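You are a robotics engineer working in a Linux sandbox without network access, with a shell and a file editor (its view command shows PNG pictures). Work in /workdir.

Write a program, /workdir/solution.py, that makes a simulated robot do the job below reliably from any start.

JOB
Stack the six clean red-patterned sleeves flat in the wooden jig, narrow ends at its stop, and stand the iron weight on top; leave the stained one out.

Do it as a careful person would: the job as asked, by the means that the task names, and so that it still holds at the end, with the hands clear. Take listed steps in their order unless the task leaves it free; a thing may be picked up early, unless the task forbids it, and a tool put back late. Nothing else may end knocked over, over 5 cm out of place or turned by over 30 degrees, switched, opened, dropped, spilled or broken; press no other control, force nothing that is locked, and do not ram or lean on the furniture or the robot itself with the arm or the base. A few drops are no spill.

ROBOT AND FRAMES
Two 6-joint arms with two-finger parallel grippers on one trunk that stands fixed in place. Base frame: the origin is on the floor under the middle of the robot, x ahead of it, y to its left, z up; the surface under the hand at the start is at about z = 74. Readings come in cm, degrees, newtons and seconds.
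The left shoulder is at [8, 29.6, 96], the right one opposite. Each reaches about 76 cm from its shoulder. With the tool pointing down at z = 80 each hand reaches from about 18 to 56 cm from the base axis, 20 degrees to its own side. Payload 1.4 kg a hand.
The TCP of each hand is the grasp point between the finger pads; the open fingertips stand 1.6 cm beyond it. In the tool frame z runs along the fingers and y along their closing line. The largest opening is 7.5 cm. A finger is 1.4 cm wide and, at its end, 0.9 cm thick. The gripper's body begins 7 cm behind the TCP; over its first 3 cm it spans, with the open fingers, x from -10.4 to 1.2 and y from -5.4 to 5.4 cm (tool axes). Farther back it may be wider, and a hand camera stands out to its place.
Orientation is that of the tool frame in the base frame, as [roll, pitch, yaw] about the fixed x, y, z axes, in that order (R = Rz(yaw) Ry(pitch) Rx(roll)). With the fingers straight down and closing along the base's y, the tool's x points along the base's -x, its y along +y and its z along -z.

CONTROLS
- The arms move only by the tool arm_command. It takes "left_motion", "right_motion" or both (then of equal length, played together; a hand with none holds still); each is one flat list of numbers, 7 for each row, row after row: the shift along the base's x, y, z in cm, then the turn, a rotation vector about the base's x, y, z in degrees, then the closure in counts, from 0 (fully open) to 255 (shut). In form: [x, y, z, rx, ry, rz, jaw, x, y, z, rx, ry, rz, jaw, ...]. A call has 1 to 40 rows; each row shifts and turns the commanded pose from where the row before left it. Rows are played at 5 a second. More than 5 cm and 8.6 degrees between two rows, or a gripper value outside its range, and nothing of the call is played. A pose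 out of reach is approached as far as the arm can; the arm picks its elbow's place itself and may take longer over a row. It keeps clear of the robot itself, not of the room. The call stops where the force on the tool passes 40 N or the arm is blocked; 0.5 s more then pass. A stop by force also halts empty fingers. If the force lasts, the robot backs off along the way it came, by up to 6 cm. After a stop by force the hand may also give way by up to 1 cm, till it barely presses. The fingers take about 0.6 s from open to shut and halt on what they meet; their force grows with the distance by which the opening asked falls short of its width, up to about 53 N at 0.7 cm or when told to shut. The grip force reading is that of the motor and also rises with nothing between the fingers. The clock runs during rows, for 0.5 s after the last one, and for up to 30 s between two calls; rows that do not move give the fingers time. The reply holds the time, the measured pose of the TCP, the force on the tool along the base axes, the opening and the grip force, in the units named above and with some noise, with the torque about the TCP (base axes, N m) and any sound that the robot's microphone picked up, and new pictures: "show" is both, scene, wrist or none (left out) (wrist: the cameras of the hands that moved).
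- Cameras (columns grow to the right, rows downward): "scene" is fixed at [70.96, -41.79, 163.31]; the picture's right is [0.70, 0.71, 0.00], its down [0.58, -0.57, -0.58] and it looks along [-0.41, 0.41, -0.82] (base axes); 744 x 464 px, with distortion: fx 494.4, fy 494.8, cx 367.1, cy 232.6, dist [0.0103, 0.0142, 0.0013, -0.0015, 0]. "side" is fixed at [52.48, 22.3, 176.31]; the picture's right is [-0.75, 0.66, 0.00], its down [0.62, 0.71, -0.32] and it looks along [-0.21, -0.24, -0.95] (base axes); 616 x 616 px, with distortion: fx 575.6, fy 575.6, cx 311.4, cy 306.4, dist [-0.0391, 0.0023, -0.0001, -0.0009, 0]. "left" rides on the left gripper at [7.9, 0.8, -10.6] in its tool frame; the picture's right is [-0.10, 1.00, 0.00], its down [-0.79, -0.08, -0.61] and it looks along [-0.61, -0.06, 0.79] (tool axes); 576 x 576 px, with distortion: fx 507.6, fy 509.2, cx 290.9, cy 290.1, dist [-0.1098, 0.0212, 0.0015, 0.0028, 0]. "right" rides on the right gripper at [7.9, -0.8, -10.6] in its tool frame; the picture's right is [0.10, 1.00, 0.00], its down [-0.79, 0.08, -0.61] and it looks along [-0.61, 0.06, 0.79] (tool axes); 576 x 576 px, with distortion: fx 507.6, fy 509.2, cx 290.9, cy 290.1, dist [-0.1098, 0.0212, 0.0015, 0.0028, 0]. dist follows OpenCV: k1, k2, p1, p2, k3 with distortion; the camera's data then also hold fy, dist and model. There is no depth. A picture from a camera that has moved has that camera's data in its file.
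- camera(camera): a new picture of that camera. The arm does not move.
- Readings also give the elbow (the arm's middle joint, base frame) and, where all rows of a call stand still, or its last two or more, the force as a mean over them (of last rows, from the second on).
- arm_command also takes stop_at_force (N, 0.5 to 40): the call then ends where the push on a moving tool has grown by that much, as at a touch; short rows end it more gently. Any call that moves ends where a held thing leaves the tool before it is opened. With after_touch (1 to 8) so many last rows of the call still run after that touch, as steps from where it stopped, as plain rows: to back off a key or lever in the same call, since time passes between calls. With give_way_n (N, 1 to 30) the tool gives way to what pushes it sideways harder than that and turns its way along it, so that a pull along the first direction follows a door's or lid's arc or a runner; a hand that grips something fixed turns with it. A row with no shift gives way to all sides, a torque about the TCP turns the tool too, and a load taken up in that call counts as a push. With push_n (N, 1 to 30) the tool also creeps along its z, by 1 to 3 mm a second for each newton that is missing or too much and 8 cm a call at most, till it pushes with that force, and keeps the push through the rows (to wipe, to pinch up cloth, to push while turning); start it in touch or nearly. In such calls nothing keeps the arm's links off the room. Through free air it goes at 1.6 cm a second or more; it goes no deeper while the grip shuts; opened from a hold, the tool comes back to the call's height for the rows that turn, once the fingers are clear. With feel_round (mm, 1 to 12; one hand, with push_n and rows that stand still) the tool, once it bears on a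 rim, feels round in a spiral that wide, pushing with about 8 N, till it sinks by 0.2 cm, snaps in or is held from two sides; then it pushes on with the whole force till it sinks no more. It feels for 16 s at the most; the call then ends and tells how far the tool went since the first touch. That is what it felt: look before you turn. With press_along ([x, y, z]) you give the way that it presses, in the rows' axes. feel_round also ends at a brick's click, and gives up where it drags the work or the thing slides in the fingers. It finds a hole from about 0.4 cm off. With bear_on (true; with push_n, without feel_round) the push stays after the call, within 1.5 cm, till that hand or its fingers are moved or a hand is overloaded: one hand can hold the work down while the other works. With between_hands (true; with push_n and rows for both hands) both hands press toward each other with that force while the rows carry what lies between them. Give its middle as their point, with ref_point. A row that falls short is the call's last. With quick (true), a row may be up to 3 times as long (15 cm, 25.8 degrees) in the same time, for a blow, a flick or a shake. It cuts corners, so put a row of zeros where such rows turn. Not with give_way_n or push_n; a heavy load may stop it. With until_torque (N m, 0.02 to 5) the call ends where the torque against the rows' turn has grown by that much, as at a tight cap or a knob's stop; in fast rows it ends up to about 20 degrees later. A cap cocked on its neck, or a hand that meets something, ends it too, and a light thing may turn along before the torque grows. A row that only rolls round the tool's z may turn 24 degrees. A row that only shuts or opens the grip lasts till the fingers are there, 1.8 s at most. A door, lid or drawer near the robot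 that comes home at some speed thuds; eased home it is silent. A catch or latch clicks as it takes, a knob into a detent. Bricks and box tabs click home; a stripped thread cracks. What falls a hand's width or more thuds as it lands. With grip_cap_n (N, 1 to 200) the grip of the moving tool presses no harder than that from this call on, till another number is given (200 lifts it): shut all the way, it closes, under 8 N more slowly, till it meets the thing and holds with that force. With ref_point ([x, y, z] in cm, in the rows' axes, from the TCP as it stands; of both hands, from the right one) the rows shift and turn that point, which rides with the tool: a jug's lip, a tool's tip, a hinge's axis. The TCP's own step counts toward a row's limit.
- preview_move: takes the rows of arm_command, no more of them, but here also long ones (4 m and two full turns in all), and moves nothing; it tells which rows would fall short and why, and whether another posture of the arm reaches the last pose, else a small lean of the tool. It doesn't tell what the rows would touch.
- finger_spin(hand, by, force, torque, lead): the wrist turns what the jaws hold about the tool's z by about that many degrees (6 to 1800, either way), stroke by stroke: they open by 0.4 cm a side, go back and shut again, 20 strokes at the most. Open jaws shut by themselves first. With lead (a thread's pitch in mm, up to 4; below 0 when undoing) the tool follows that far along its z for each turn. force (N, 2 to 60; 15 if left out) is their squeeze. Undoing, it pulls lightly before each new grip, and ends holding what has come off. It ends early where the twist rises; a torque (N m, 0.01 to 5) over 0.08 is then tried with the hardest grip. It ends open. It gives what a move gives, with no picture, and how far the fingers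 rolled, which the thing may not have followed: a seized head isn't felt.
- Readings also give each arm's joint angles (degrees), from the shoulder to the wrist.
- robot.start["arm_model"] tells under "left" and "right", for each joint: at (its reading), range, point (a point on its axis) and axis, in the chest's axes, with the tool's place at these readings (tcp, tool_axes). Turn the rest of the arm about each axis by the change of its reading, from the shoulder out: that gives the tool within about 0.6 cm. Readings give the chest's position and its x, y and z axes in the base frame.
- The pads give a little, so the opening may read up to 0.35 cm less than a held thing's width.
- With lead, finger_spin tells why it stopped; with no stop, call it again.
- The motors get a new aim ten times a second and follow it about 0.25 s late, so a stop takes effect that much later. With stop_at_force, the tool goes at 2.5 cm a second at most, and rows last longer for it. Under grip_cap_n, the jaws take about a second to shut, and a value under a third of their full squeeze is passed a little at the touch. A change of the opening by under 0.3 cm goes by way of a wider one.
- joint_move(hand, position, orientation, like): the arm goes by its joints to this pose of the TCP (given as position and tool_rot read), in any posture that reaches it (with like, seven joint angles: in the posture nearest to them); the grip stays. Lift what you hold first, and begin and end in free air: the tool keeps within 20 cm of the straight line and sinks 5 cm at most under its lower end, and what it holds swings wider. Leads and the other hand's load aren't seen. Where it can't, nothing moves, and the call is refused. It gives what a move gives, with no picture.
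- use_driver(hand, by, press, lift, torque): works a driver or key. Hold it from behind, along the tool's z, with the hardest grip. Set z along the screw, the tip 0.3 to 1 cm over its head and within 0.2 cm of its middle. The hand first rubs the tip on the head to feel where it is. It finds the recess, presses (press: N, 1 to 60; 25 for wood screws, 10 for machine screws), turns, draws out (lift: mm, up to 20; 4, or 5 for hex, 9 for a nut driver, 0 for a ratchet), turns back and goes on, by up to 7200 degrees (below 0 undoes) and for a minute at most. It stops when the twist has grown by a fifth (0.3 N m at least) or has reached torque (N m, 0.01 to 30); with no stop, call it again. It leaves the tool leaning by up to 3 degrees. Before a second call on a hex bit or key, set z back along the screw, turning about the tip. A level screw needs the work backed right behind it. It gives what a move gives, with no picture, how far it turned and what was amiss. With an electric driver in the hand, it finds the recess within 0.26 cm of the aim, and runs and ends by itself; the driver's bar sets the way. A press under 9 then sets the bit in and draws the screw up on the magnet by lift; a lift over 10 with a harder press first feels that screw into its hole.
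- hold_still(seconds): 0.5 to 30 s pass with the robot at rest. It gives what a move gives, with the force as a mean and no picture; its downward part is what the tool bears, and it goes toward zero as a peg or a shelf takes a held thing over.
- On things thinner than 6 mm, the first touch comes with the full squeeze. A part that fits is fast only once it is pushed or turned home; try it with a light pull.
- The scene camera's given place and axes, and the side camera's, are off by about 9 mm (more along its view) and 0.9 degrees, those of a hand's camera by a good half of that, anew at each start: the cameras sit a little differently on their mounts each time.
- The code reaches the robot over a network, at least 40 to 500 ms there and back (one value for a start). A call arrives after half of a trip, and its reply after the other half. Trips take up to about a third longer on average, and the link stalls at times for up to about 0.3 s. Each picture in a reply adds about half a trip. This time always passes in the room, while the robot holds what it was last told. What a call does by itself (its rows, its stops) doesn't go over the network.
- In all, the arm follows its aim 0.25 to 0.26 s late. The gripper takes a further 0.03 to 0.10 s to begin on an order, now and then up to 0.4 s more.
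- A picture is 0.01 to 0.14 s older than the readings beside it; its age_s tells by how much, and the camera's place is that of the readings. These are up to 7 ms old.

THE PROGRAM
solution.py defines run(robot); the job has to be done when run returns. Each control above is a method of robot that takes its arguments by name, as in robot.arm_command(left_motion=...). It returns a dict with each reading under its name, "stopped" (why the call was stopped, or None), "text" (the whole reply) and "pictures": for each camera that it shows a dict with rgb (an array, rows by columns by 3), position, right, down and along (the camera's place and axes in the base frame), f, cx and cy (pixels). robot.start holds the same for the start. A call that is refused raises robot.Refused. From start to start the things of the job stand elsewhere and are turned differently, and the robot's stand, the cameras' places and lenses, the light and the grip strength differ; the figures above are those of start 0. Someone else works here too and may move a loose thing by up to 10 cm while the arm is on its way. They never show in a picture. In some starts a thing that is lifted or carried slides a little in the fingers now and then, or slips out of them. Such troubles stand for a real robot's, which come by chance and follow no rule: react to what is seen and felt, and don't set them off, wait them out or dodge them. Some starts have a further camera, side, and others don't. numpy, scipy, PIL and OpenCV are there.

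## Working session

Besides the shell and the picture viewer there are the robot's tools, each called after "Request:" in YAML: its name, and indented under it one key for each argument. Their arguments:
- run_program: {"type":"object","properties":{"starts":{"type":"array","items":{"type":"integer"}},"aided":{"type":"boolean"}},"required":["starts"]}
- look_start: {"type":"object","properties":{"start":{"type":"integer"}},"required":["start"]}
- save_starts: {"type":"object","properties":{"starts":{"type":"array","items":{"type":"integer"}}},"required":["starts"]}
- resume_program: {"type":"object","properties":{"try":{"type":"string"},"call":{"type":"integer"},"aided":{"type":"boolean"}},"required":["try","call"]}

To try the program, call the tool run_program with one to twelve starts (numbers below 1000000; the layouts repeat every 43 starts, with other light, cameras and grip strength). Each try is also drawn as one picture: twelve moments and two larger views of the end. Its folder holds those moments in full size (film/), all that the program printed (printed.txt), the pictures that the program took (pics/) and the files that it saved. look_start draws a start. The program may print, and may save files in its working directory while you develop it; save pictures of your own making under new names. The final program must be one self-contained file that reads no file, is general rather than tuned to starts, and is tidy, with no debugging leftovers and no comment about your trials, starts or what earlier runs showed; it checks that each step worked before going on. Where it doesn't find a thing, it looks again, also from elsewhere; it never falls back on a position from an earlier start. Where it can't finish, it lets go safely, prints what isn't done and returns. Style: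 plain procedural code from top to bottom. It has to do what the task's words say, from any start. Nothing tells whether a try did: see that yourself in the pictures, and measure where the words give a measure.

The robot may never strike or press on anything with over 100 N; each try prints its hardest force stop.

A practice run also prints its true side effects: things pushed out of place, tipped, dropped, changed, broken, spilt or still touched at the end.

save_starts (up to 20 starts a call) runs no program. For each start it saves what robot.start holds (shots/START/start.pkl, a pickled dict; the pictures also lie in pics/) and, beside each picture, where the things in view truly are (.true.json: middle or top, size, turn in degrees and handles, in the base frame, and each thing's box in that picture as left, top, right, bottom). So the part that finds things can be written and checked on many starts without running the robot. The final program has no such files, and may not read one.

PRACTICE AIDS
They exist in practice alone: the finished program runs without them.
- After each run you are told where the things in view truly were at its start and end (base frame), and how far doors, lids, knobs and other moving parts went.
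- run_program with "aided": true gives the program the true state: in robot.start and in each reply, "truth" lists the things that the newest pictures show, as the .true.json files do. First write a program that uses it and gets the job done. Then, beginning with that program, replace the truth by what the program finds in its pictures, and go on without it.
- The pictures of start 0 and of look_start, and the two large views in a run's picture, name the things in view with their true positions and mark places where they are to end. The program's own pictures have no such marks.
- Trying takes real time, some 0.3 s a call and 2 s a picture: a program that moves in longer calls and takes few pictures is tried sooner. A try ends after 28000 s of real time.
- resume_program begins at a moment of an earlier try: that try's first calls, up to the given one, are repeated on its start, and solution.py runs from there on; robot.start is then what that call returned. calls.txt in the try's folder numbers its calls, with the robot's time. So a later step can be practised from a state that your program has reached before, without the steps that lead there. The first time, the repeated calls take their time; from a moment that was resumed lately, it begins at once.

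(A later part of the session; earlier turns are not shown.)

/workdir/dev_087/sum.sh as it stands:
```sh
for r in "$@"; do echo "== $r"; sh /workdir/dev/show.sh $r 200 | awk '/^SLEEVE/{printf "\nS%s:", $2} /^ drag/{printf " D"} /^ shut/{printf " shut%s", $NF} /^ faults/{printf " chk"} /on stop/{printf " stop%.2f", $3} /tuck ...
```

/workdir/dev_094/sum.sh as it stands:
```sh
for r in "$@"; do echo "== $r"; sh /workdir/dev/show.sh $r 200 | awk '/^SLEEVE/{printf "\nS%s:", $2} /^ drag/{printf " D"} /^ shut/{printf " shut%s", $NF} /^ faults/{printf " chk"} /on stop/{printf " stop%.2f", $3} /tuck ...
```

Request:
run_program:
  starts: [178,184,185,186,197,175,180,189,192,193,195,196]

```text
start 178: the program ran to its end; ended at 643 s after 311 calls; force stops 0; side effects: none; picture: runs/105_start178/film.png
truly, at the start (base frame, cm): red-patterned sleeve middle [38.4, 39.2, 75.0]; red-patterned sleeve middle [38.7, 31.9, 75.0]; red-patterned sleeve middle [39.0, 25.1, 75.0]; red-patterned sleeve middle [38.4, 17.9, 75.0]; red-patterned sleeve middle [39.0, 4.0, 75.0]; red-patterned sleeve middle [38.4, -3.1, 75.0]; round iron weight middle [63.2, -19.2, 76.3], turned -78.0 degrees; stained red-patterned sleeve middle [38.7, 11.2, 75.0]; red locking key middle [28.5, -37.0, 75.0], turned -83.0 degrees; red locking key middle [36.5, -37.0, 75.0], turned -98.0 degrees; steel printing frame middle [31.0, -54.5, 74.9], turned -90.0 degrees; spit picture block middle [47.8, -41.5, 75.2], turned -2.0 degrees; letter r block middle [47.8, -48.0, 75.2], turned -96.0 degrees; letter a block middle [47.8, -35.0, 75.2], turned -87.0 degrees; letter a block middle [55.5, -46.1, 75.2], turned 88.0 degrees; letter o block middle [55.5, -40.5, 75.2], turned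 -85.0 degrees
truly, at the end (base frame, cm): red-patterned sleeve middle [38.5, -19.5, 75.6]; red-patterned sleeve middle [38.4, -19.4, 75.5]; red-patterned sleeve middle [38.4, -19.3, 75.4]; red-patterned sleeve middle [38.4, -19.9, 75.4]; red-patterned sleeve middle [38.4, -19.8, 75.3]; red-patterned sleeve middle [38.5, -19.5, 75.2]; round iron weight middle [38.4, -19.3, 77.8], turned -81.0 degrees; red locking key middle [28.5, -37.0, 75.0], turned -83.0 degrees; steel printing frame middle [31.0, -54.5, 74.9], turned -90.0 degrees; red locking key middle [36.5, -37.0, 75.0], turned -98.0 degrees; letter r block middle [47.8, -48.0, 75.2], turned -96.0 degrees; spit picture block middle [47.8, -41.5, 75.2], turned -2.0 degrees; letter a block middle [47.8, -35.0, 75.2], turned -87.0 degrees; yellow spacing bar middle [33.5, -72.0, 74.6], turned 2.0 degrees; stained red-patterned sleeve middle [38.5, 10.5, 75.0]; letter a block middle [55.5, -46.1, 75.2], turned 88.0 degrees

start 184: the program ran to its end; ended at 478 s after 273 calls; force stops 0; side effects: none; picture: runs/105_start184/film.png
truly, at the start (base frame, cm): red-patterned sleeve middle [33.4, 34.2, 75.0]; red-patterned sleeve middle [33.7, 26.9, 75.0]; red-patterned sleeve middle [34.0, 20.1, 75.0]; red-patterned sleeve middle [33.4, 12.9, 75.0]; red-patterned sleeve middle [34.0, -1.1, 75.0]; red-patterned sleeve middle [33.4, -8.2, 75.0]; round iron weight middle [59.0, -15.3, 76.3], turned -180.0 degrees; stained red-patterned sleeve middle [33.7, 6.1, 75.0]; red locking key middle [23.5, -42.0, 75.0], turned -83.0 degrees; red locking key middle [31.5, -42.0, 75.0], turned -98.0 degrees; steel printing frame middle [26.0, -59.5, 74.9], turned -90.0 degrees; spit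 picture block middle [42.8, -46.5, 75.2], turned -2.0 degrees; letter a block middle [42.8, -40.0, 75.2], turned -87.0 degrees; letter r block middle [42.8, -53.0, 75.2], turned -96.0 degrees; letter o block middle [50.5, -45.6, 75.2], turned -85.0 degrees; letter a block middle [50.5, -51.1, 75.2], turned 88.0 degrees
truly, at the end (base frame, cm): red-patterned sleeve middle [33.8, -24.5, 75.5]; red-patterned sleeve middle [33.6, -24.3, 75.5]; red-patterned sleeve middle [33.6, -24.7, 75.4]; red-patterned sleeve middle [33.6, -24.7, 75.4]; red-patterned sleeve middle [33.8, -24.2, 75.3]; red-patterned sleeve middle [33.5, -24.6, 75.2]; round iron weight middle [32.5, -24.6, 77.8], turned 179.0 degrees; red locking key middle [23.5, -42.0, 75.0], turned -83.0 degrees; red locking key middle [31.5, -42.0, 75.0], turned -98.0 degrees; steel printing frame middle [26.0, -59.5, 74.9], turned -90.0 degrees; spit picture block middle [42.8, -46.5, 75.2], turned -2.0 degrees; letter a block middle [42.8, -40.0, 75.2], turned -87.0 degrees; letter r block middle [42.8, -53.0, 75.2], turned -96.0 degrees; letter o block middle [50.5, -45.6, 75.2], turned -85.0 degrees; letter a block middle [50.5, -51.1, 75.2], turned 88.0 degrees; letter m block middle [50.5, -40.0, 75.2], turned -94.0 degrees

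start 185: the program ran to its end; ended at 520 s after 302 calls; force stops 0; side effects: none; picture: runs/105_start185/film.png
truly, at the start (base frame, cm): red-patterned sleeve middle [43.4, 49.2, 75.0]; red-patterned sleeve middle [43.7, 41.9, 75.0]; red-patterned sleeve middle [44.0, 35.1, 75.0]; red-patterned sleeve middle [43.4, 27.9, 75.0]; red-patterned sleeve middle [44.0, 13.9, 75.0]; red-patterned sleeve middle [43.4, 6.8, 75.0]; round iron weight middle [64.6, 9.7, 76.3], turned 29.0 degrees; steel printing frame middle [36.0, -44.5, 74.9], turned -90.0 degrees; red locking key middle [33.5, -27.0, 75.0], turned -83.0 degrees; red locking key middle [41.5, -27.0, 75.0], turned -98.0 degrees; letter r block middle [52.8, -38.0, 75.2], turned -96.0 degrees; stained red-patterned sleeve middle [43.7, 21.1, 75.0]; spit picture block middle [52.8, -31.5, 75.2], turned -2.0 degrees; letter a block middle [52.8, -25.0, 75.2], turned -87.0 degrees; yellow spacing bar middle [38.5, -62.0, 74.6], turned 2.0 degrees; letter a block middle [60.5, -36.1, 75.2], turned 88.0 degrees
truly, at the end (base frame, cm): red-patterned sleeve middle [43.9, -9.9, 75.5]; red-patterned sleeve middle [43.5, -9.8, 75.5]; red-patterned sleeve middle [43.5, -10.0, 75.4]; red-patterned sleeve middle [43.6, -9.9, 75.3]; red-patterned sleeve middle [43.5, -9.6, 75.3]; red-patterned sleeve middle [43.5, -9.4, 75.2]; round iron weight middle [43.1, -9.7, 77.8], turned 1.0 degrees; steel printing frame middle [36.0, -44.5, 74.9], turned -90.0 degrees; red locking key middle [33.5, -27.0, 75.0], turned -83.0 degrees; yellow spacing bar middle [38.5, -62.0, 74.6], turned 2.0 degrees; red locking key middle [41.5, -27.0, 75.0], turned -98.0 degrees; stained red-patterned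 sleeve middle [43.2, 21.0, 75.0]; letter r block middle [52.8, -38.0, 75.2], turned -96.0 degrees; spit picture block middle [52.8, -31.5, 75.2], turned -2.0 degrees; letter a block middle [52.8, -25.0, 75.2], turned -87.0 degrees; spit picture block middle [60.5, -47.3, 75.2], turned 3.0 degrees

start 186: the program ran to its end; ended at 566 s after 299 calls; force stops 1, the hardest at 40 N; side effects: none; picture: runs/105_start186/film.png
truly, at the start (base frame, cm): red-patterned sleeve middle [38.4, 44.2, 75.0]; red-patterned sleeve middle [38.7, 36.9, 75.0]; red-patterned sleeve middle [39.0, 30.1, 75.0]; red-patterned sleeve middle [38.4, 22.9, 75.0]; red-patterned sleeve middle [39.0, 9.0, 75.0]; red-patterned sleeve middle [38.4, 1.9, 75.0]; round iron weight middle [66.6, -4.7, 76.3], turned -130.0 degrees; red locking key middle [28.5, -32.0, 75.0], turned -83.0 degrees; steel printing frame middle [31.0, -49.5, 74.9], turned -90.0 degrees; red locking key middle [36.5, -32.0, 75.0], turned -98.0 degrees; stained red-patterned sleeve middle [38.7, 16.2, 75.0]; letter r block middle [47.8, -43.0, 75.2], turned -96.0 degrees; spit picture block middle [47.8, -36.5, 75.2], turned -2.0 degrees; letter a block middle [47.8, -30.0, 75.2], turned -87.0 degrees; letter a block middle [55.5, -41.1, 75.2], turned 88.0 degrees; letter o block middle [55.5, -35.5, 75.2], turned -85.0 degrees
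truly, at the end (base frame, cm): red-patterned sleeve middle [38.8, -14.6, 75.5]; red-patterned sleeve middle [38.5, -14.2, 75.5]; red-patterned sleeve middle [38.4, -14.4, 75.4]; red-patterned sleeve middle [38.5, -14.5, 75.3]; red-patterned sleeve middle [38.5, -14.5, 75.3]; red-patterned sleeve middle [38.4, -14.1, 75.2]; round iron weight middle [37.8, -14.2, 77.8], turned -127.0 degrees; steel printing frame middle [31.0, -49.5, 74.9], turned -90.0 degrees; red locking key middle [28.5, -32.0, 75.0], turned -83.0 degrees; red locking key middle [36.5, -32.0, 75.0], turned -98.0 degrees; letter r block middle [47.8, -43.0, 75.2], turned -96.0 degrees; spit picture block middle [47.8, -36.5, 75.2], turned -2.0 degrees; yellow spacing bar middle [33.5, -67.0, 74.6], turned 2.0 degrees; letter a block middle [47.8, -30.0, 75.2], turned -87.0 degrees; stained red-patterned sleeve middle [38.5, 15.8, 75.0]; letter s block middle [55.5, -46.7, 75.2], turned -93.0 degrees

start 197: the program ran to its end; ended at 650 s after 334 calls; force stops 1, the hardest at 40 N; side effects: none; picture: runs/105_start197/film.png
truly, at the start (base frame, cm): red-patterned sleeve middle [43.4, 44.2, 75.0]; red-patterned sleeve middle [43.7, 36.9, 75.0]; red-patterned sleeve middle [44.0, 30.1, 75.0]; red-patterned sleeve middle [43.4, 22.9, 75.0]; red-patterned sleeve middle [44.0, 9.0, 75.0]; red-patterned sleeve middle [43.4, 1.9, 75.0]; round iron weight middle [63.6, -21.0, 76.3], turned 118.0 degrees; steel printing frame middle [36.0, -49.5, 74.9], turned -90.0 degrees; red locking key middle [33.5, -32.0, 75.0], turned -83.0 degrees; red locking key middle [41.5, -32.0, 75.0], turned -98.0 degrees; stained red-patterned sleeve middle [43.7, 16.2, 75.0];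 letter r block middle [52.8, -43.0, 75.2], turned -96.0 degrees; spit picture block middle [52.8, -36.5, 75.2], turned -2.0 degrees; letter a block middle [52.8, -30.0, 75.2], turned -87.0 degrees; yellow spacing bar middle [38.5, -67.0, 74.6], turned 2.0 degrees; letter a block middle [60.5, -41.1, 75.2], turned 88.0 degrees
truly, at the end (base frame, cm): red-patterned sleeve middle [43.6, -14.4, 75.5]; red-patterned sleeve middle [43.5, -14.4, 75.5]; red-patterned sleeve middle [43.4, -15.0, 75.4]; red-patterned sleeve middle [43.5, -14.8, 75.3]; red-patterned sleeve middle [43.5, -14.7, 75.3]; red-patterned sleeve middle [43.4, -14.9, 75.2]; round iron weight middle [43.0, -14.3, 77.8], turned 138.0 degrees; steel printing frame middle [36.0, -49.5, 74.9], turned -90.0 degrees; red locking key middle [33.5, -32.0, 75.0], turned -83.0 degrees; red locking key middle [41.5, -32.0, 75.0], turned -98.0 degrees; yellow spacing bar middle [38.5, -67.0, 74.6], turned 2.0 degrees; letter r block middle [52.8, -43.0, 75.2], turned -96.0 degrees; spit picture block middle [52.8, -36.5, 75.2], turned -2.0 degrees; stained red-patterned sleeve middle [43.3, 15.9, 75.0]; letter a block middle [52.8, -30.0, 75.2], turned -87.0 degrees; letter s block middle [60.5, -46.7, 75.2], turned -93.0 degrees

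start 175: the program ran to its end; ended at 453 s after 256 calls; force stops 0; side effects: none; picture: runs/105_start175/film.png
truly, at the start (base frame, cm): red-patterned sleeve middle [33.4, 44.2, 75.0]; red-patterned sleeve middle [33.7, 36.9, 75.0]; red-patterned sleeve middle [34.0, 30.1, 75.0]; red-patterned sleeve middle [33.4, 22.9, 75.0]; red-patterned sleeve middle [34.0, 8.9, 75.0]; red-patterned sleeve middle [33.4, 1.8, 75.0]; round iron weight middle [51.8, 5.4, 76.3], turned -63.0 degrees; red locking key middle [31.5, -32.0, 75.0], turned -98.0 degrees; red locking key middle [23.5, -32.0, 75.0], turned -83.0 degrees; spit picture block middle [42.8, -36.5, 75.2], turned -2.0 degrees; letter r block middle [42.8, -43.0, 75.2], turned -96.0 degrees; steel printing frame middle [26.0, -49.5, 74.9], turned -90.0 degrees; letter a block middle [42.8, -30.0, 75.2], turned -87.0 degrees; stained red-patterned sleeve middle [33.7, 16.1, 75.0]; letter o block middle [50.5, -35.6, 75.2], turned -85.0 degrees; letter a block middle [50.5, -41.1, 75.2], turned 88.0 degrees
truly, at the end (base frame, cm): red-patterned sleeve middle [33.7, -14.8, 75.5]; red-patterned sleeve middle [33.7, -14.6, 75.5]; red-patterned sleeve middle [33.4, -14.7, 75.4]; red-patterned sleeve middle [33.5, -14.8, 75.3]; red-patterned sleeve middle [33.5, -14.8, 75.3]; red-patterned sleeve middle [33.4, -14.3, 75.2]; round iron weight middle [33.3, -14.9, 77.8], turned -92.0 degrees; steel printing frame middle [26.0, -49.5, 74.9], turned -90.0 degrees; red locking key middle [23.5, -32.0, 75.0], turned -83.0 degrees; red locking key middle [31.5, -32.0, 75.0], turned -98.0 degrees; letter r block middle [42.8, -43.0, 75.2], turned -96.0 degrees; spit picture block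 middle [42.8, -36.5, 75.2], turned -2.0 degrees; yellow spacing bar middle [28.5, -67.0, 74.6], turned 2.0 degrees; letter a block middle [42.8, -30.0, 75.2], turned -87.0 degrees; letter s block middle [50.5, -46.7, 75.2], turned -93.0 degrees; letter a block middle [50.5, -41.1, 75.2], turned 88.0 degrees

start 180: the program ran to its end; ended at 445 s after 250 calls; force stops 0; side effects: none; picture: runs/105_start180/film.png
truly, at the start (base frame, cm): red-patterned sleeve middle [33.4, 39.2, 75.0]; red-patterned sleeve middle [33.7, 31.9, 75.0]; red-patterned sleeve middle [34.0, 25.1, 75.0]; red-patterned sleeve middle [33.4, 17.9, 75.0]; red-patterned sleeve middle [34.0, 4.0, 75.0]; red-patterned sleeve middle [33.4, -3.2, 75.0]; round iron weight middle [63.4, -16.2, 76.3], turned 140.0 degrees; red locking key middle [31.5, -37.0, 75.0], turned -98.0 degrees; red locking key middle [23.5, -37.0, 75.0], turned -83.0 degrees; steel printing frame middle [26.0, -54.5, 74.9], turned -90.0 degrees; spit picture block middle [42.8, -41.5, 75.2], turned -2.0 degrees; stained red-patterned sleeve middle [33.7, 11.1, 75.0]; letter r block middle [42.8, -48.0, 75.2], turned -96.0 degrees; letter a block middle [42.8, -35.0, 75.2], turned -87.0 degrees; letter o block middle [50.5, -40.6, 75.2], turned -85.0 degrees; letter a block middle [50.5, -46.1, 75.2], turned 88.0 degrees
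truly, at the end (base frame, cm): red-patterned sleeve middle [33.7, -19.8, 75.5]; red-patterned sleeve middle [33.5, -19.9, 75.5]; red-patterned sleeve middle [33.5, -19.3, 75.4]; red-patterned sleeve middle [33.5, -19.6, 75.3]; red-patterned sleeve middle [33.5, -19.9, 75.3]; red-patterned sleeve middle [33.5, -19.6, 75.2]; round iron weight middle [32.9, -19.2, 77.8], turned 172.0 degrees; red locking key middle [23.5, -37.0, 75.0], turned -83.0 degrees; red locking key middle [31.5, -37.0, 75.0], turned -98.0 degrees; steel printing frame middle [26.0, -54.5, 74.9], turned -90.0 degrees; spit picture block middle [42.8, -41.5, 75.2], turned -2.0 degrees; letter r block middle [42.8, -48.0, 75.2], turned -96.0 degrees; letter a block middle [42.8, -35.0, 75.2], turned -87.0 degrees; letter a block middle [50.5, -46.1, 75.2], turned 88.0 degrees; letter o block middle [50.5, -40.6, 75.2], turned -85.0 degrees; letter s block middle [50.5, -51.7, 75.2], turned -93.0 degrees

start 189: the program ran to its end; ended at 551 s after 310 calls; force stops 0; side effects: none; picture: runs/105_start189/film.png
truly, at the start (base frame, cm): red-patterned sleeve middle [43.4, 34.2, 75.0]; red-patterned sleeve middle [43.7, 26.9, 75.0]; red-patterned sleeve middle [44.0, 20.1, 75.0]; red-patterned sleeve middle [43.4, 12.9, 75.0]; red-patterned sleeve middle [44.0, -1.0, 75.0]; red-patterned sleeve middle [43.4, -8.1, 75.0]; round iron weight middle [63.5, -16.0, 76.3], turned -162.0 degrees; red locking key middle [33.5, -42.0, 75.0], turned -83.0 degrees; red locking key middle [41.5, -42.0, 75.0], turned -98.0 degrees; steel printing frame middle [36.0, -59.5, 74.9], turned -90.0 degrees; stained red-patterned sleeve middle [43.7, 6.2, 75.0]; spit picture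 block middle [52.8, -46.5, 75.2], turned -2.0 degrees; letter a block middle [52.8, -40.0, 75.2], turned -87.0 degrees; letter r block middle [52.8, -53.0, 75.2], turned -96.0 degrees; letter o block middle [60.5, -45.5, 75.2], turned -85.0 degrees; letter m block middle [60.5, -40.0, 75.2], turned -94.0 degrees
truly, at the end (base frame, cm): red-patterned sleeve middle [43.6, -24.5, 75.5]; red-patterned sleeve middle [43.4, -24.3, 75.5]; red-patterned sleeve middle [43.5, -24.5, 75.4]; red-patterned sleeve middle [43.6, -24.6, 75.3]; red-patterned sleeve middle [43.5, -24.7, 75.3]; red-patterned sleeve middle [43.4, -24.2, 75.2]; round iron weight middle [42.7, -24.4, 77.8], turned -163.0 degrees; red locking key middle [33.5, -42.0, 75.0], turned -83.0 degrees; red locking key middle [41.5, -42.0, 75.0], turned -98.0 degrees; steel printing frame middle [36.0, -59.5, 74.9], turned -90.0 degrees; spit picture block middle [52.8, -46.5, 75.2], turned -2.0 degrees; letter a block middle [52.8, -40.0, 75.2], turned -87.0 degrees; letter r block middle [52.8, -53.0, 75.2], turned -96.0 degrees; stained red-patterned sleeve middle [43.3, 5.6, 75.0]; letter o block middle [60.5, -45.5, 75.2], turned -85.0 degrees; letter m block middle [60.5, -40.0, 75.2], turned -94.0 degrees

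start 192: the program ran to its end; ended at 509 s after 274 calls; force stops 0; side effects: none; picture: runs/105_start192/film.png
truly, at the start (base frame, cm): red-patterned sleeve middle [33.4, 39.2, 75.0]; red-patterned sleeve middle [33.7, 31.9, 75.0]; red-patterned sleeve middle [34.0, 25.1, 75.0]; red-patterned sleeve middle [33.4, 17.9, 75.0]; red-patterned sleeve middle [34.0, 4.0, 75.0]; red-patterned sleeve middle [33.4, -3.2, 75.0]; round iron weight middle [58.4, -16.2, 76.3], turned -80.0 degrees; red locking key middle [31.5, -37.0, 75.0], turned -98.0 degrees; red locking key middle [23.5, -37.0, 75.0], turned -83.0 degrees; steel printing frame middle [26.0, -54.5, 74.9], turned -90.0 degrees; spit picture block middle [42.8, -41.5, 75.2], turned -2.0 degrees; letter r block middle [42.8, -48.0, 75.2], turned -96.0 degrees; letter a block middle [42.8, -35.0, 75.2], turned -87.0 degrees; stained red-patterned sleeve middle [33.7, 11.1, 75.0]; letter o block middle [50.5, -40.6, 75.2], turned -85.0 degrees; letter a block middle [50.5, -46.1, 75.2], turned 88.0 degrees
truly, at the end (base frame, cm): red-patterned sleeve middle [33.9, -19.6, 75.5]; red-patterned sleeve middle [33.5, -19.9, 75.5]; red-patterned sleeve middle [33.5, -19.6, 75.4]; red-patterned sleeve middle [33.5, -19.7, 75.3]; red-patterned sleeve middle [33.5, -19.9, 75.3]; red-patterned sleeve middle [33.6, -19.4, 75.2]; round iron weight middle [32.1, -19.7, 77.8], turned -50.0 degrees; red locking key middle [23.5, -37.0, 75.0], turned -83.0 degrees; red locking key middle [31.5, -37.0, 75.0], turned -98.0 degrees; steel printing frame middle [26.0, -54.5, 74.9], turned -90.0 degrees; spit picture block middle [42.8, -41.5, 75.2], turned -2.0 degrees; letter r block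 middle [42.8, -48.0, 75.2], turned -96.0 degrees; letter a block middle [42.8, -35.0, 75.2], turned -87.0 degrees; letter a block middle [50.5, -46.1, 75.2], turned 88.0 degrees; letter o block middle [50.5, -40.6, 75.2], turned -85.0 degrees; letter s block middle [50.5, -51.7, 75.2], turned -93.0 degrees

start 193: the program ran to its end; ended at 497 s after 257 calls; force stops 0; side effects: none; picture: runs/105_start193/film.png
truly, at the start (base frame, cm): red-patterned sleeve middle [38.4, 34.2, 75.0]; red-patterned sleeve middle [38.7, 26.9, 75.0]; red-patterned sleeve middle [39.0, 20.1, 75.0]; red-patterned sleeve middle [38.4, 12.9, 75.0]; red-patterned sleeve middle [39.0, -1.1, 75.0]; red-patterned sleeve middle [38.4, -8.2, 75.0]; round iron weight middle [65.6, -20.0, 76.3], turned -77.0 degrees; red locking key middle [28.5, -42.0, 75.0], turned -83.0 degrees; red locking key middle [36.5, -42.0, 75.0], turned -98.0 degrees; steel printing frame middle [31.0, -59.5, 74.9], turned -90.0 degrees; stained red-patterned sleeve middle [38.7, 6.1, 75.0]; spit picture block middle [47.8, -46.5, 75.2], turned -2.0 degrees; letter a block middle [47.8, -40.0, 75.2], turned -87.0 degrees; letter r block middle [47.8, -53.0, 75.2], turned -96.0 degrees; letter o block middle [55.5, -45.6, 75.2], turned -85.0 degrees; letter m block middle [55.5, -40.0, 75.2], turned -94.0 degrees
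truly, at the end (base frame, cm): red-patterned sleeve middle [38.9, -24.7, 75.5]; red-patterned sleeve middle [38.5, -24.4, 75.5]; red-patterned sleeve middle [38.5, -24.7, 75.4]; red-patterned sleeve middle [38.5, -24.5, 75.3]; red-patterned sleeve middle [38.6, -24.6, 75.3]; red-patterned sleeve middle [38.5, -24.5, 75.2]; round iron weight middle [38.1, -24.3, 77.8], turned -76.0 degrees; red locking key middle [28.5, -42.0, 75.0], turned -83.0 degrees; red locking key middle [36.5, -42.0, 75.0], turned -98.0 degrees; steel printing frame middle [31.0, -59.5, 74.9], turned -90.0 degrees; spit picture block middle [47.8, -46.5, 75.2], turned -2.0 degrees; letter a block middle [47.8, -40.0, 75.2], turned -87.0 degrees; letter r block middle [47.8, -53.0, 75.2], turned -96.0 degrees; stained red-patterned sleeve middle [38.6, 5.9, 75.0]; letter o block middle [55.5, -45.6, 75.2], turned -85.0 degrees; letter m block middle [55.5, -40.0, 75.2], turned -94.0 degrees

start 195: the program ran to its end; ended at 565 s after 328 calls; force stops 1, the hardest at 43 N; side effects: none; picture: runs/105_start195/film.png
truly, at the start (base frame, cm): red-patterned sleeve middle [43.4, 34.2, 75.0]; red-patterned sleeve middle [43.7, 26.9, 75.0]; red-patterned sleeve middle [44.0, 20.1, 75.0]; red-patterned sleeve middle [43.4, 12.9, 75.0]; red-patterned sleeve middle [44.0, -1.0, 75.0]; red-patterned sleeve middle [43.4, -8.1, 75.0]; round iron weight middle [62.9, -21.0, 76.3], turned -35.0 degrees; red locking key middle [33.5, -42.0, 75.0], turned -83.0 degrees; red locking key middle [41.5, -42.0, 75.0], turned -98.0 degrees; steel printing frame middle [36.0, -59.5, 74.9], turned -90.0 degrees; stained red-patterned sleeve middle [43.7, 6.2, 75.0]; spit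 picture block middle [52.8, -46.5, 75.2], turned -2.0 degrees; letter a block middle [52.8, -40.0, 75.2], turned -87.0 degrees; letter r block middle [52.8, -53.0, 75.2], turned -96.0 degrees; letter o block middle [60.5, -45.5, 75.2], turned -85.0 degrees; letter a block middle [60.5, -51.1, 75.2], turned 88.0 degrees
truly, at the end (base frame, cm): red-patterned sleeve middle [43.4, -24.1, 75.5]; red-patterned sleeve middle [43.5, -24.1, 75.5]; red-patterned sleeve middle [43.5, -24.1, 75.4]; red-patterned sleeve middle [43.5, -24.5, 75.3]; red-patterned sleeve middle [43.5, -24.3, 75.3]; red-patterned sleeve middle [43.5, -24.3, 75.2]; round iron weight middle [44.5, -24.1, 77.8], turned -36.0 degrees; red locking key middle [33.5, -42.0, 75.0], turned -83.0 degrees; red locking key middle [41.5, -42.0, 75.0], turned -98.0 degrees; steel printing frame middle [36.0, -59.5, 74.9], turned -90.0 degrees; spit picture block middle [52.8, -46.5, 75.2], turned -2.0 degrees; letter a block middle [52.8, -40.0, 75.2], turned -87.0 degrees; letter r block middle [52.8, -53.0, 75.2], turned -96.0 degrees; stained red-patterned sleeve middle [43.0, 5.7, 75.0]; letter o block middle [60.5, -45.5, 75.2], turned -85.0 degrees; letter m block middle [60.5, -40.0, 75.2], turned -94.0 degrees

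start 196: the program ran to its end; ended at 453 s after 249 calls; force stops 0; side effects: none; picture: runs/105_start196/film.png
truly, at the start (base frame, cm): red-patterned sleeve middle [38.4, 34.2, 75.0]; red-patterned sleeve middle [38.7, 26.9, 75.0]; red-patterned sleeve middle [39.0, 20.1, 75.0]; red-patterned sleeve middle [38.4, 12.9, 75.0]; red-patterned sleeve middle [39.0, -1.0, 75.0]; red-patterned sleeve middle [38.4, -8.1, 75.0]; round iron weight middle [64.7, -20.2, 76.3], turned 83.0 degrees; red locking key middle [28.5, -42.0, 75.0], turned -83.0 degrees; red locking key middle [36.5, -42.0, 75.0], turned -98.0 degrees; steel printing frame middle [31.0, -59.5, 74.9], turned -90.0 degrees; spit picture block middle [47.8, -46.5, 75.2], turned -2.0 degrees; stained red-patterned sleeve middle [38.7, 6.2, 75.0]; letter a block middle [47.8, -40.0, 75.2], turned -87.0 degrees; letter r block middle [47.8, -53.0, 75.2], turned -96.0 degrees; letter o block middle [55.5, -45.5, 75.2], turned -85.0 degrees; letter a block middle [55.5, -51.1, 75.2], turned 88.0 degrees
truly, at the end (base frame, cm): red-patterned sleeve middle [38.5, -24.3, 75.5]; red-patterned sleeve middle [38.4, -24.9, 75.5]; red-patterned sleeve middle [38.5, -24.6, 75.4]; red-patterned sleeve middle [38.5, -24.4, 75.3]; red-patterned sleeve middle [38.5, -24.3, 75.3]; red-patterned sleeve middle [38.4, -24.3, 75.2]; round iron weight middle [38.1, -24.2, 77.8], turned 84.0 degrees; red locking key middle [28.5, -42.0, 75.0], turned -83.0 degrees; red locking key middle [36.5, -42.0, 75.0], turned -98.0 degrees; steel printing frame middle [31.0, -59.5, 74.9], turned -90.0 degrees; spit picture block middle [47.8, -46.5, 75.2], turned -2.0 degrees; letter a block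 middle [47.8, -40.0, 75.2], turned -87.0 degrees; letter r block middle [47.8, -53.0, 75.2], turned -96.0 degrees; stained red-patterned sleeve middle [38.1, 5.5, 75.0]; letter o block middle [55.5, -45.5, 75.2], turned -85.0 degrees; letter m block middle [55.5, -40.0, 75.2], turned -94.0 degrees
```

```bash
cd /workdir; mkdir -p dev_105 && cp dev/p?.py dev/dbg.py dev_105/; python3 dev/creases2.py '105_*'; sh dev/sum.sh 105_start178 105_start186 105_start197 105_start195 105_start185 105_start189 | cut -c1-260; grep -h -B3 -A14 "stopped" runs/105_start{186,197,195}/log.txt | cut -c1-200 | head -90
```

```text
72
== 105_start178

S0: shut0.16 chk stop0.00
S1: shut0.17 chk stop0.00 D chk stop0.04
S2: D D
S3: shut0.15 chk stop0.00 D chk stop0.00
S4: D D shut0.17 chk stop0.00 D chk stop0.00
S5: D D D shut0.15 chk stop0.00 D chk stop0.00
S6: D D D D shut0.15 chk stop0.00 D chk stop0.00 D D
W: knob knob
W: knob knob
W:
== 105_start186

S0: shut0.16 chk stop0.00
S1: shut0.13 chk stop0.00 D chk stop0.00
S2: D D
S3: shut0.16 STOPPED STOPPED RESYNC STOPPED chk stop0.00
S4: D D shut0.16 chk stop0.00 D chk stop0.00
S5: D D D shut0.14 chk stop0.00 D chk stop0.00
S6: D D D shut0.17 chk stop0.00 D D
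W: knob knob knob
W: knob knob
W:
== 105_start197

S0: shut0.16 chk stop0.00 D chk stop0.00
S1: shut0.15 chk stop0.00
S2: D D
S3: D shut0.16 chk stop0.00
S4: D D shut0.16 chk stop0.00 D chk stop0.00
S5: D D D shut0.17 STOPPED STOPPED RESYNC STOPPED chk stop0.00 D chk stop0.00
S6: D D D shut0.12 chk stop0.00 D D
W: knob knob
W: knob knob knob
W: knob knob STOPPED STOPPED RESYNC STOPPED
W: knob knob
W:
== 105_start195

S0: shut0.16 chk stop0.00
S1: shut0.14 chk stop0.00
S2: D D D D
S3: shut0.13 chk stop0.00
S4: shut0.15 chk chk stop0.00 D chk stop0.00
S5: D D D STOPPED RESYNC STOPPED shut0.17 chk stop0.00 D chk stop0.00
S6: D D D shut0.15 chk chk stop0.00 D chk stop0.00 D D
W: knob knob
W: knob knob
W:
== 105_start185

S0: shut0.16 chk stop0.00
S1: shut0.16 chk stop0.00 D chk stop0.00
S2: D D
S3: D D shut0.17 chk chk stop0.00
S4: D D shut0.15 chk stop0.00 D chk stop0.00
S5: D D D shut0.15 chk stop0.00
S6: D D D shut0.15 chk stop0.00 D D
W: knob knob
W:
== 105_start189

S0: shut0.16 chk stop0.00
S1: shut0.14 chk stop0.00
S2: D D
S3: shut0.16 chk stop0.00
S4: D D D D D D shut0.13 chk stop0.00
S5: D D D D shut0.14 chk stop0.00
S6: D D D D shut0.14 chk stop0.00 D D
W: knob knob
W:
  mv r t 162.7 err [ 0.08 -0.05 -0.36] [-0.42  0.46 -1.11] F [ 4.2  2.6 -2.7] gap 0.16 
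  mv r t 164.2 err [ 0.19  0.11 -0.25] [-0.33  0.23 -1.  ] F [ 5.6  1.8 -1.8] gap 0.16 
  mv r t 165.7 err [ 0.44 -0.05 -0.12] [-0.34 -0.12 -1.06] F [-6.4  0.8 -0.3] gap 0.16 
  mv r t 168.7 err [-1.04  0.1  -0.47] [-0.91  2.85  0.26] F [-1.4  1.6 -0.4] gap 0.16 stopped in row 10 (right hand): the force on the tool passed its limit at 40 N (the readings are from after the s
   ROWS [[ -0.55  -0.92  -2.03   0.02   0.94  -0.8  255.  ]
 [ -0.14  -0.83  -1.06   0.52   0.01   0.23 255.  ]
 [ -0.15  -0.83  -1.06   0.52   0.     0.23 255.  ]
 [ -0.15  -0.83  -1.06   0.52  -0.     0.23 255.  ]
 [ -0.48  -0.64  -1.02   2.16  -0.29  -0.22 255.  ]
 [ -0.48  -0.64  -1.01   2.16  -0.29  -0.22 255.  ]] [-8.4, 39.4, 0.0, 128.6, -9.6, 32.8, 23.3] t: 168.7
left_position: [31.56, 39.69, 99.86]
left_tool_rot: [179.3, -1.8, -177.9]
left_force: [-1.3, -0.3, -0.3]
left_torque: [0.03, -0.03, 0.0]
left_finger_gap: 7.46
left_grip_force: 0.0
left_joint angles: [-17.6, 11.0, 0.0, 88.7, 81.9, 91.1, -15.5]
left_elbow: [12.89, 32.08, 121.8]
--
chest position: [-0.01, 0.01, 96.01]
chest axes: [[1.0, 0.0, 0.0], [0.0, 1.0, 0.0], [0.0, 0.0, 1.0]]
stops so far: 1, the hardest at 40 N
stopped in row 10 (right hand): the force on the tool passed its limit at 40 N (the readings are from after the stop); the comma
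   RESYNC 1.14 ['stopped in row 10 (right hand): the force on the tool passed its limit at 40 N (the readings are from after the stop); the commanded pose is now the measured one']
  mv r t 170.0 err [-0.59 -0.04 -0.31] [0.03 1.93 0.01] F [ 2.9 -3.4 -2.4] gap 0.16 
  mv r t 174.0 err [ 0.5  -0.21 -0.2 ] [-1.16 -0.75 -0.27] F [-0.3  1.8 -3.4] gap 2.04 
   dump 18
   cam [0. 0. 0.] [ 0.07 -0.01 -0.04  0.26  0.53  0.37] 68 0.93
  mv r t 176.6 err [0.1  0.05 0.17] [ 0.48 -0.05 -0.05] F [ 3.9 -0.6 -1.1] gap 7.49 
   dump 19
   cam [0. 0. 0.] [-0.39 -0.4   0.29  0.23 -0.17  0.21] 370 0.88
     seen [13 16 10 16]
   faults [0.02 0.04 0.01 0.01] [-0.05 -0.05 -0.05 -0.05 -0.05 -0.05 -0.15 -0.05 -0.05]
  mv r t 179.0 err [ 0.06 -0.03 -0.45] [-0.1  -0.07 -0.12] F [-4.8 -0.1  0.8] gap 7.49 
   dump 20
   cam [0. 0. 0.] [-0.34  0.17 -0.1  -1.04 -1.3  -0.41] 472 0.9
     seen [19]
   on stop 0.0
--
   shut 15.57 [15.21 -2.27  1.47] 0.17
  mv r t 352.9 err [0.19 0.15 0.26] [ 0.41 -0.89  0.08] F [ 3.6  4.7 -1.7] gap 0.17 
  mv r t 354.5 err [ 0.32 -0.01 -0.05] [ 0.11 -0.09 -1.11] F [ 6.3  2.8 -2. ] gap 0.17 
  mv r t 356.0 err [-0.73  4.3  -0.62] [-0.19  0.12 -0.81] F [-2.9 -2.   0.6] gap 0.17 stopped in row 4 (right hand): the force on the tool passed its limit at 40 N (the readings are from after the st
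   ROWS [[  0.57  -2.06   0.21   0.21  -0.11  -0.88 255.  ]
 [  0.26  -2.04   0.28   0.19  -0.06   0.2  255.  ]
 [  0.26  -2.04   0.29   0.2   -0.07   0.19 255.  ]
 [  1.51  -1.77   1.58   0.71  -2.49   0.18 255.  ]] [18.7, 30.4, 0.0, 109.8, -3.1, 53.4, 45.6] t: 356.0
left_position: [32.11, 39.97, 99.47]
left_tool_rot: [-178.2, -0.2, 176.8]
left_force: [-0.4, 0.1, -1.1]
left_torque: [-0.04, -0.02, -0.01]
left_finger_gap: 7.48
left_grip_force: 0.0
left_joint angles: [-18.5, 11.3, 0.0, 88.8, 80.6, 88.4, -21.7]
left_elbow: [12.89, 32.19, 121.97]
right_position: [45.82, -3.45, 87.84]
right_tool_rot: [126.7, 9.4, 163.1]
--
chest position: [0.03, 0.01, 96.0]
chest axes: [[1.0, 0.0, 0.0], [0.0, 1.0, 0.0], [0.0, 0.0, 1.0]]
stops so far: 1, the hardest at 40 N
stopped in row 4 (right hand): the force on the tool passed its limit at 40 N (the readings are from after the stop); the comm
   RESYNC 4.4 ['stopped in row 4 (right hand): the force on the tool passed its limit at 40 N (the readings are from after the stop); the commanded pose is now the measured one']
  mv r t 359.1 err [0.29 0.6  0.02] [ 0.19 -0.56 -0.43] F [-3.1  1.8 -4.1] gap 0.17 
  mv r t 360.6 err [ 0.59  0.46 -0.11] [-0.13 -0.88 -1.28] F [-6.8  1.   1.1] gap 0.17 
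  mv r t 363.4 err [-0.35  0.75 -0.67] [-0.46  0.72 -0.39] F [ 0.2 -1.8  3.6] gap 0.17 
  mv r t 364.7 err [0.15 0.23 0.36] [ 0.66  1.08 -0.54] F [ 4.3 -1.6 -4.7] gap 0.17 
  mv r t 368.6 err [0.2  0.52 0.44] [ 0.47 -0.67  0.73] F [-0.4  2.3 -3.3] gap 1.96 
   dump 37
   cam [0. 0. 0.] [-0.37  0.08 -0.08 -0.09 -0.46 -0.43] 81 0.83
  mv r t 371.2 err [-0.5   0.48  0.29] [0.4  1.19 0.65] F [ 5.1 -2.5 -1.5] gap 7.49 
   dump 38
   cam [0. 0. 0.] [-0.18 -0.5   0.11  0.14  0.22  0.09] 426 0.89
     seen [13 14 13 16]
   faults [0.01 0.01 0.01 0.  ] [0.35 0.35 0.45 0.45 0.45 0.55 0.55 0.55 0.55]
  mv r t 373.5 err [0.32 0.03 0.17] [ 0.95 -1.02  0.13] F [-5.3  1.   1.1] gap 7.49 
   dump 39
--
  mv r t 575.9 err [0.   0.11 0.03] [0.32 0.13 0.18] F [-12.4  -1.2   0.8] gap 7.45 
  mv r t 577.2 err [-0.09 -0.16 -0.07] [-0.    0.18 -0.18] F [-13.1  -1.3   1.9] gap 7.45 
  mv r t 581.5 err [-0.19 -0.14  0.26] [0.07 0.52 0.03] F [-1.   0.8 -1.2] gap 1.74 
  mv r t 582.6 err [22.78 -9.28  1.48] [  0.    -0.44 -16.48] F [-2.7  0.7  0. ] gap 0.0 stopped in row 2 (right hand): the held thing left the tool; the commanded pose is now the measured one
   ROWS [[ -0.66   0.17  -4.26  -0.64   2.58   0.03 255.  ]
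 [  0.07   0.06  -0.88  -0.05  -0.26  -0.   255.  ]
 [ -0.19   1.4    2.61   0.61  -2.49  -0.39 255.  ]
 [ -0.77   1.3   -0.05   0.02   0.04  -0.   255.  ]
 [ -0.77   1.3   -0.05   0.02   0.04  -0.   255.  ]
 [ -0.77   1.3   -0.05   0.02   0.04  -0.   255.  ]] [6.0, 57.1, 0.0, 56.0, 27.2, 88.3, -2.1] t: 582.6
left_position: [32.1, 40.09, 99.48]
left_tool_rot: [-179.0, -1.0, 176.5]
```

View /workdir/dev/cr0.png

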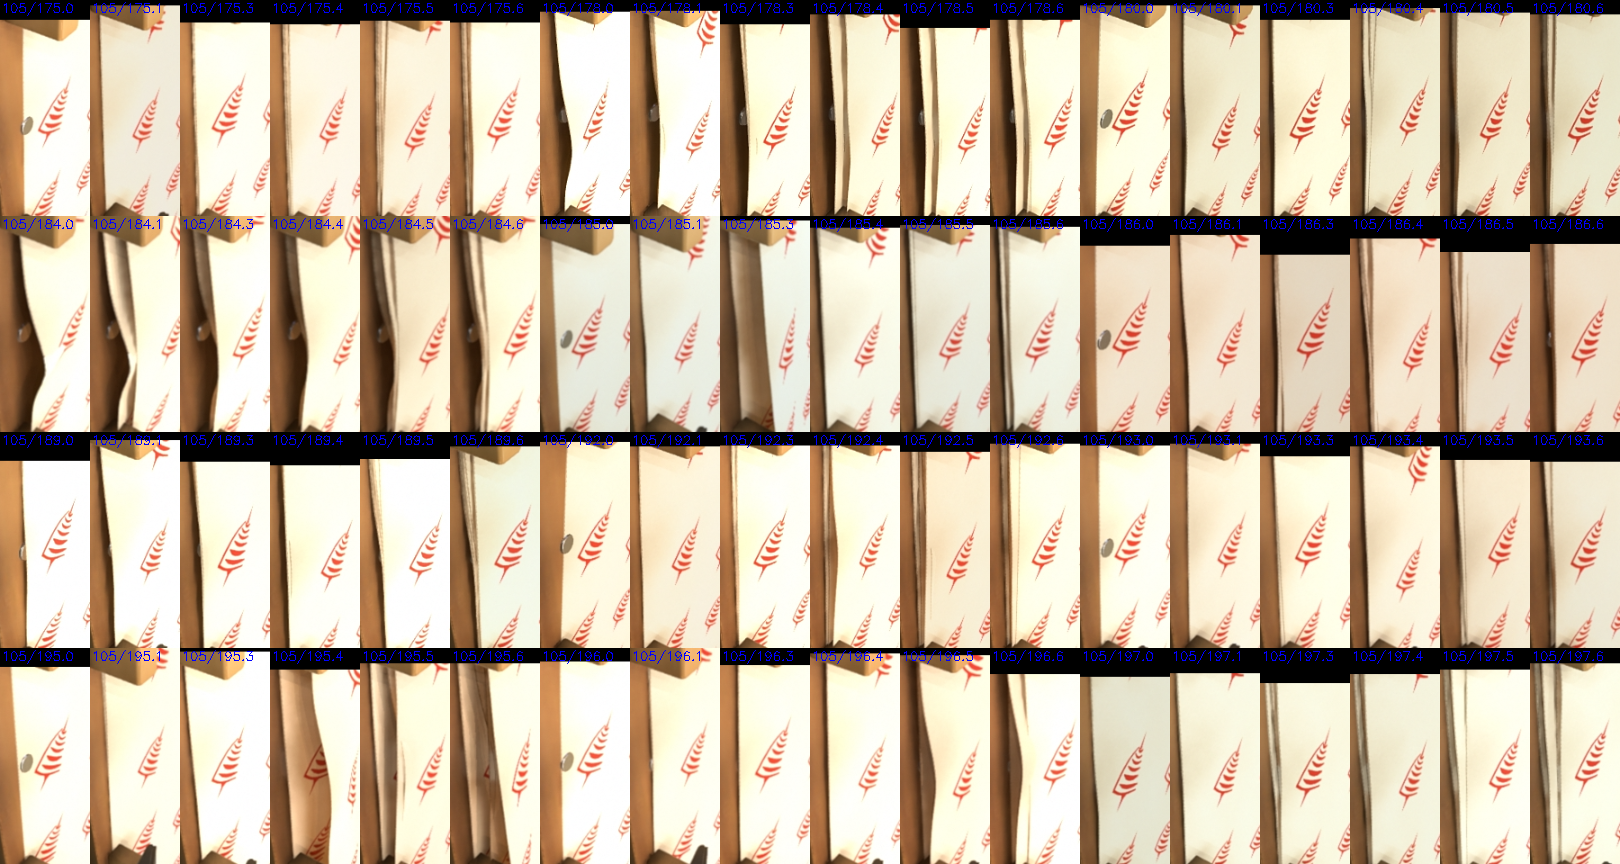

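```bash
cd /workdir && for s in 178 186 197 195; do echo "== $s"; awk '/scene weight/{f=1} f' runs/105_start$s/log.txt | grep -E "scene weight|plan|knob|TRUE|stopped in|draw|WT|W " | grep -v "^stopped" | cut -c1-190; done
```

```text
== 178
   scene weight [ 64.09 -18.75  74.  ] 0.8184161015970086 [39.5   0.05 74.  ]
   plan right 33 [ 64.09 -18.75  74.  ] [10.96 18.72]
   knob [0.34 1.24 0.47] 0.96
   plan right 40 [ 64.43 -17.51  74.  ] [12.07 18.72]
   knob [0.32 5.44 0.68] 0.84
   scene weight [ 64.79 -13.15  74.  ] 0.7935410571871753 [40.24  5.65 74.  ]
   plan right 40 [ 64.79 -13.15  74.  ] [16.   18.72]
   knob [0.42 0.72 0.99] 0.95
   plan right 40 [ 65.21 -12.43  74.  ] [16.53 18.72]
   knob [-0.22  0.24  0.55] 0.93
   scene weight [ 39.09 -19.35  75.8 ] 0.9403601405628215 [14.49 -0.33 75.8 ]
== 186
   scene weight [67.19 -6.29 74.  ] 0.8285957870961544 [42.46  8.65 74.  ]
   plan right 50 [67.19 -6.29 74.  ] [21.17 25.65]
   knob [0.83 1.65 0.21] 0.93
   draw right 67.00888838036116
   knob [-0.11 -0.19 -0.04] 0.95
   knob [-0.33  0.08  0.46] 0.94
   scene weight [62.29 -7.69 74.  ] 0.7845719677562175 [37.58  7.16 74.  ]
   plan right 40 [62.29 -7.69 74.  ] [21.61 25.65]
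   knob [0.84 1.42 0.03] 0.96
   plan right 40 [63.13 -6.27 74.  ] [22.55 25.65]
   knob [-0.09  0.21  0.39] 0.94
   scene weight [ 38.29 -14.99  75.8 ] 0.8871090950233835 [13.72 -0.56 75.8 ]
== 197
   scene weight [ 63.17 -22.45  74.  ] 0.7925962795387034 [33.82 -8.3  74.  ]
   plan right 33 [ 63.17 -22.45  74.  ] [ 7.52 22.92]
   knob [ 0.98  1.8  -0.8 ] 0.96
   plan right 33 [ 64.15 -20.64  74.  ] [ 9.14 22.92]
   knob [ 5.15 -1.81  1.35] 0.63
   scene weight [ 70.17 -23.15  74.  ] 0.785946147479748 [40.82 -9.06 74.  ]
   plan right 50 [ 70.17 -23.15  74.  ] [ 6.09 22.92]
   knob [ 1.64  0.82 -0.34] 0.9
   draw right 66.22192320557252
   knob [-0.23 -0.46  0.14] 0.95
   knob [ 0.   -0.21  0.06] 0.93
   scene weight [ 65.97 -23.15  74.  ] 0.7961435871807712 [36.62 -9.02 74.  ]
   plan right 40 [ 65.97 -23.15  74.  ] [ 6.51 22.92]
   knob [ 1.17  0.39 -0.54] 0.96
   plan right 40 [ 67.14 -22.75  74.  ] [ 6.75 22.92]
   knob [-0.45 -0.21  0.56] 0.94
  mv r t 582.6 err [22.78 -9.28  1.48] [  0.    -0.44 -16.48] F [-2.7  0.7  0. ] gap 0.0 stopped in row 2 (right hand): the held thing left the tool; the commanded pose is now the measured o
   RESYNC 24.64 ['stopped in row 2 (right hand): the held thing left the tool; the commanded pose is now the measured one']
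   scene weight [ 64.57 -23.85  74.  ] 0.7944713488756503 [35.21 -9.71 74.  ]
   plan right 33 [ 64.57 -23.85  74.  ] [ 5.99 22.92]
   knob [ 0.84  0.43 -0.66] 0.96
   plan right 40 [ 65.41 -23.42  74.  ] [ 6.31 22.92]
   knob [-0.39  0.11  0.53] 0.94
   scene weight [ 42.57 -15.05  75.8 ] 0.8540314486687408 [13.29 -0.72 75.8 ]
== 195
   scene weight [ 62.47 -21.26  74.  ] 0.8482172074860728 [33.22  2.91 74.  ]
   plan right 33 [ 62.47 -21.26  74.  ] [8.78 8.65]
   knob [ 0.74  0.11 -0.82] 0.93
   plan right 33 [ 63.2  -21.15  74.  ] [8.78 8.65]
   knob [-1.7   0.15  0.95] 0.83
   scene weight [ 45.17 -24.16  75.8 ] 0.9248058762517513 [15.9   0.16 75.8 ]
   plan right 15 [ 45.17 -24.16  75.8 ] [8.45 8.65]
   knob [-0.28  0.22 -0.5 ] 0.93
   plan right 15 [ 44.89 -23.94  75.8 ] [8.82 8.65]
   knob [-0.8   0.26  0.71] 0.78
   scene weight [ 44.47 -24.46  75.8 ] 0.928741991335877 [15.19 -0.14 75.8 ]
```

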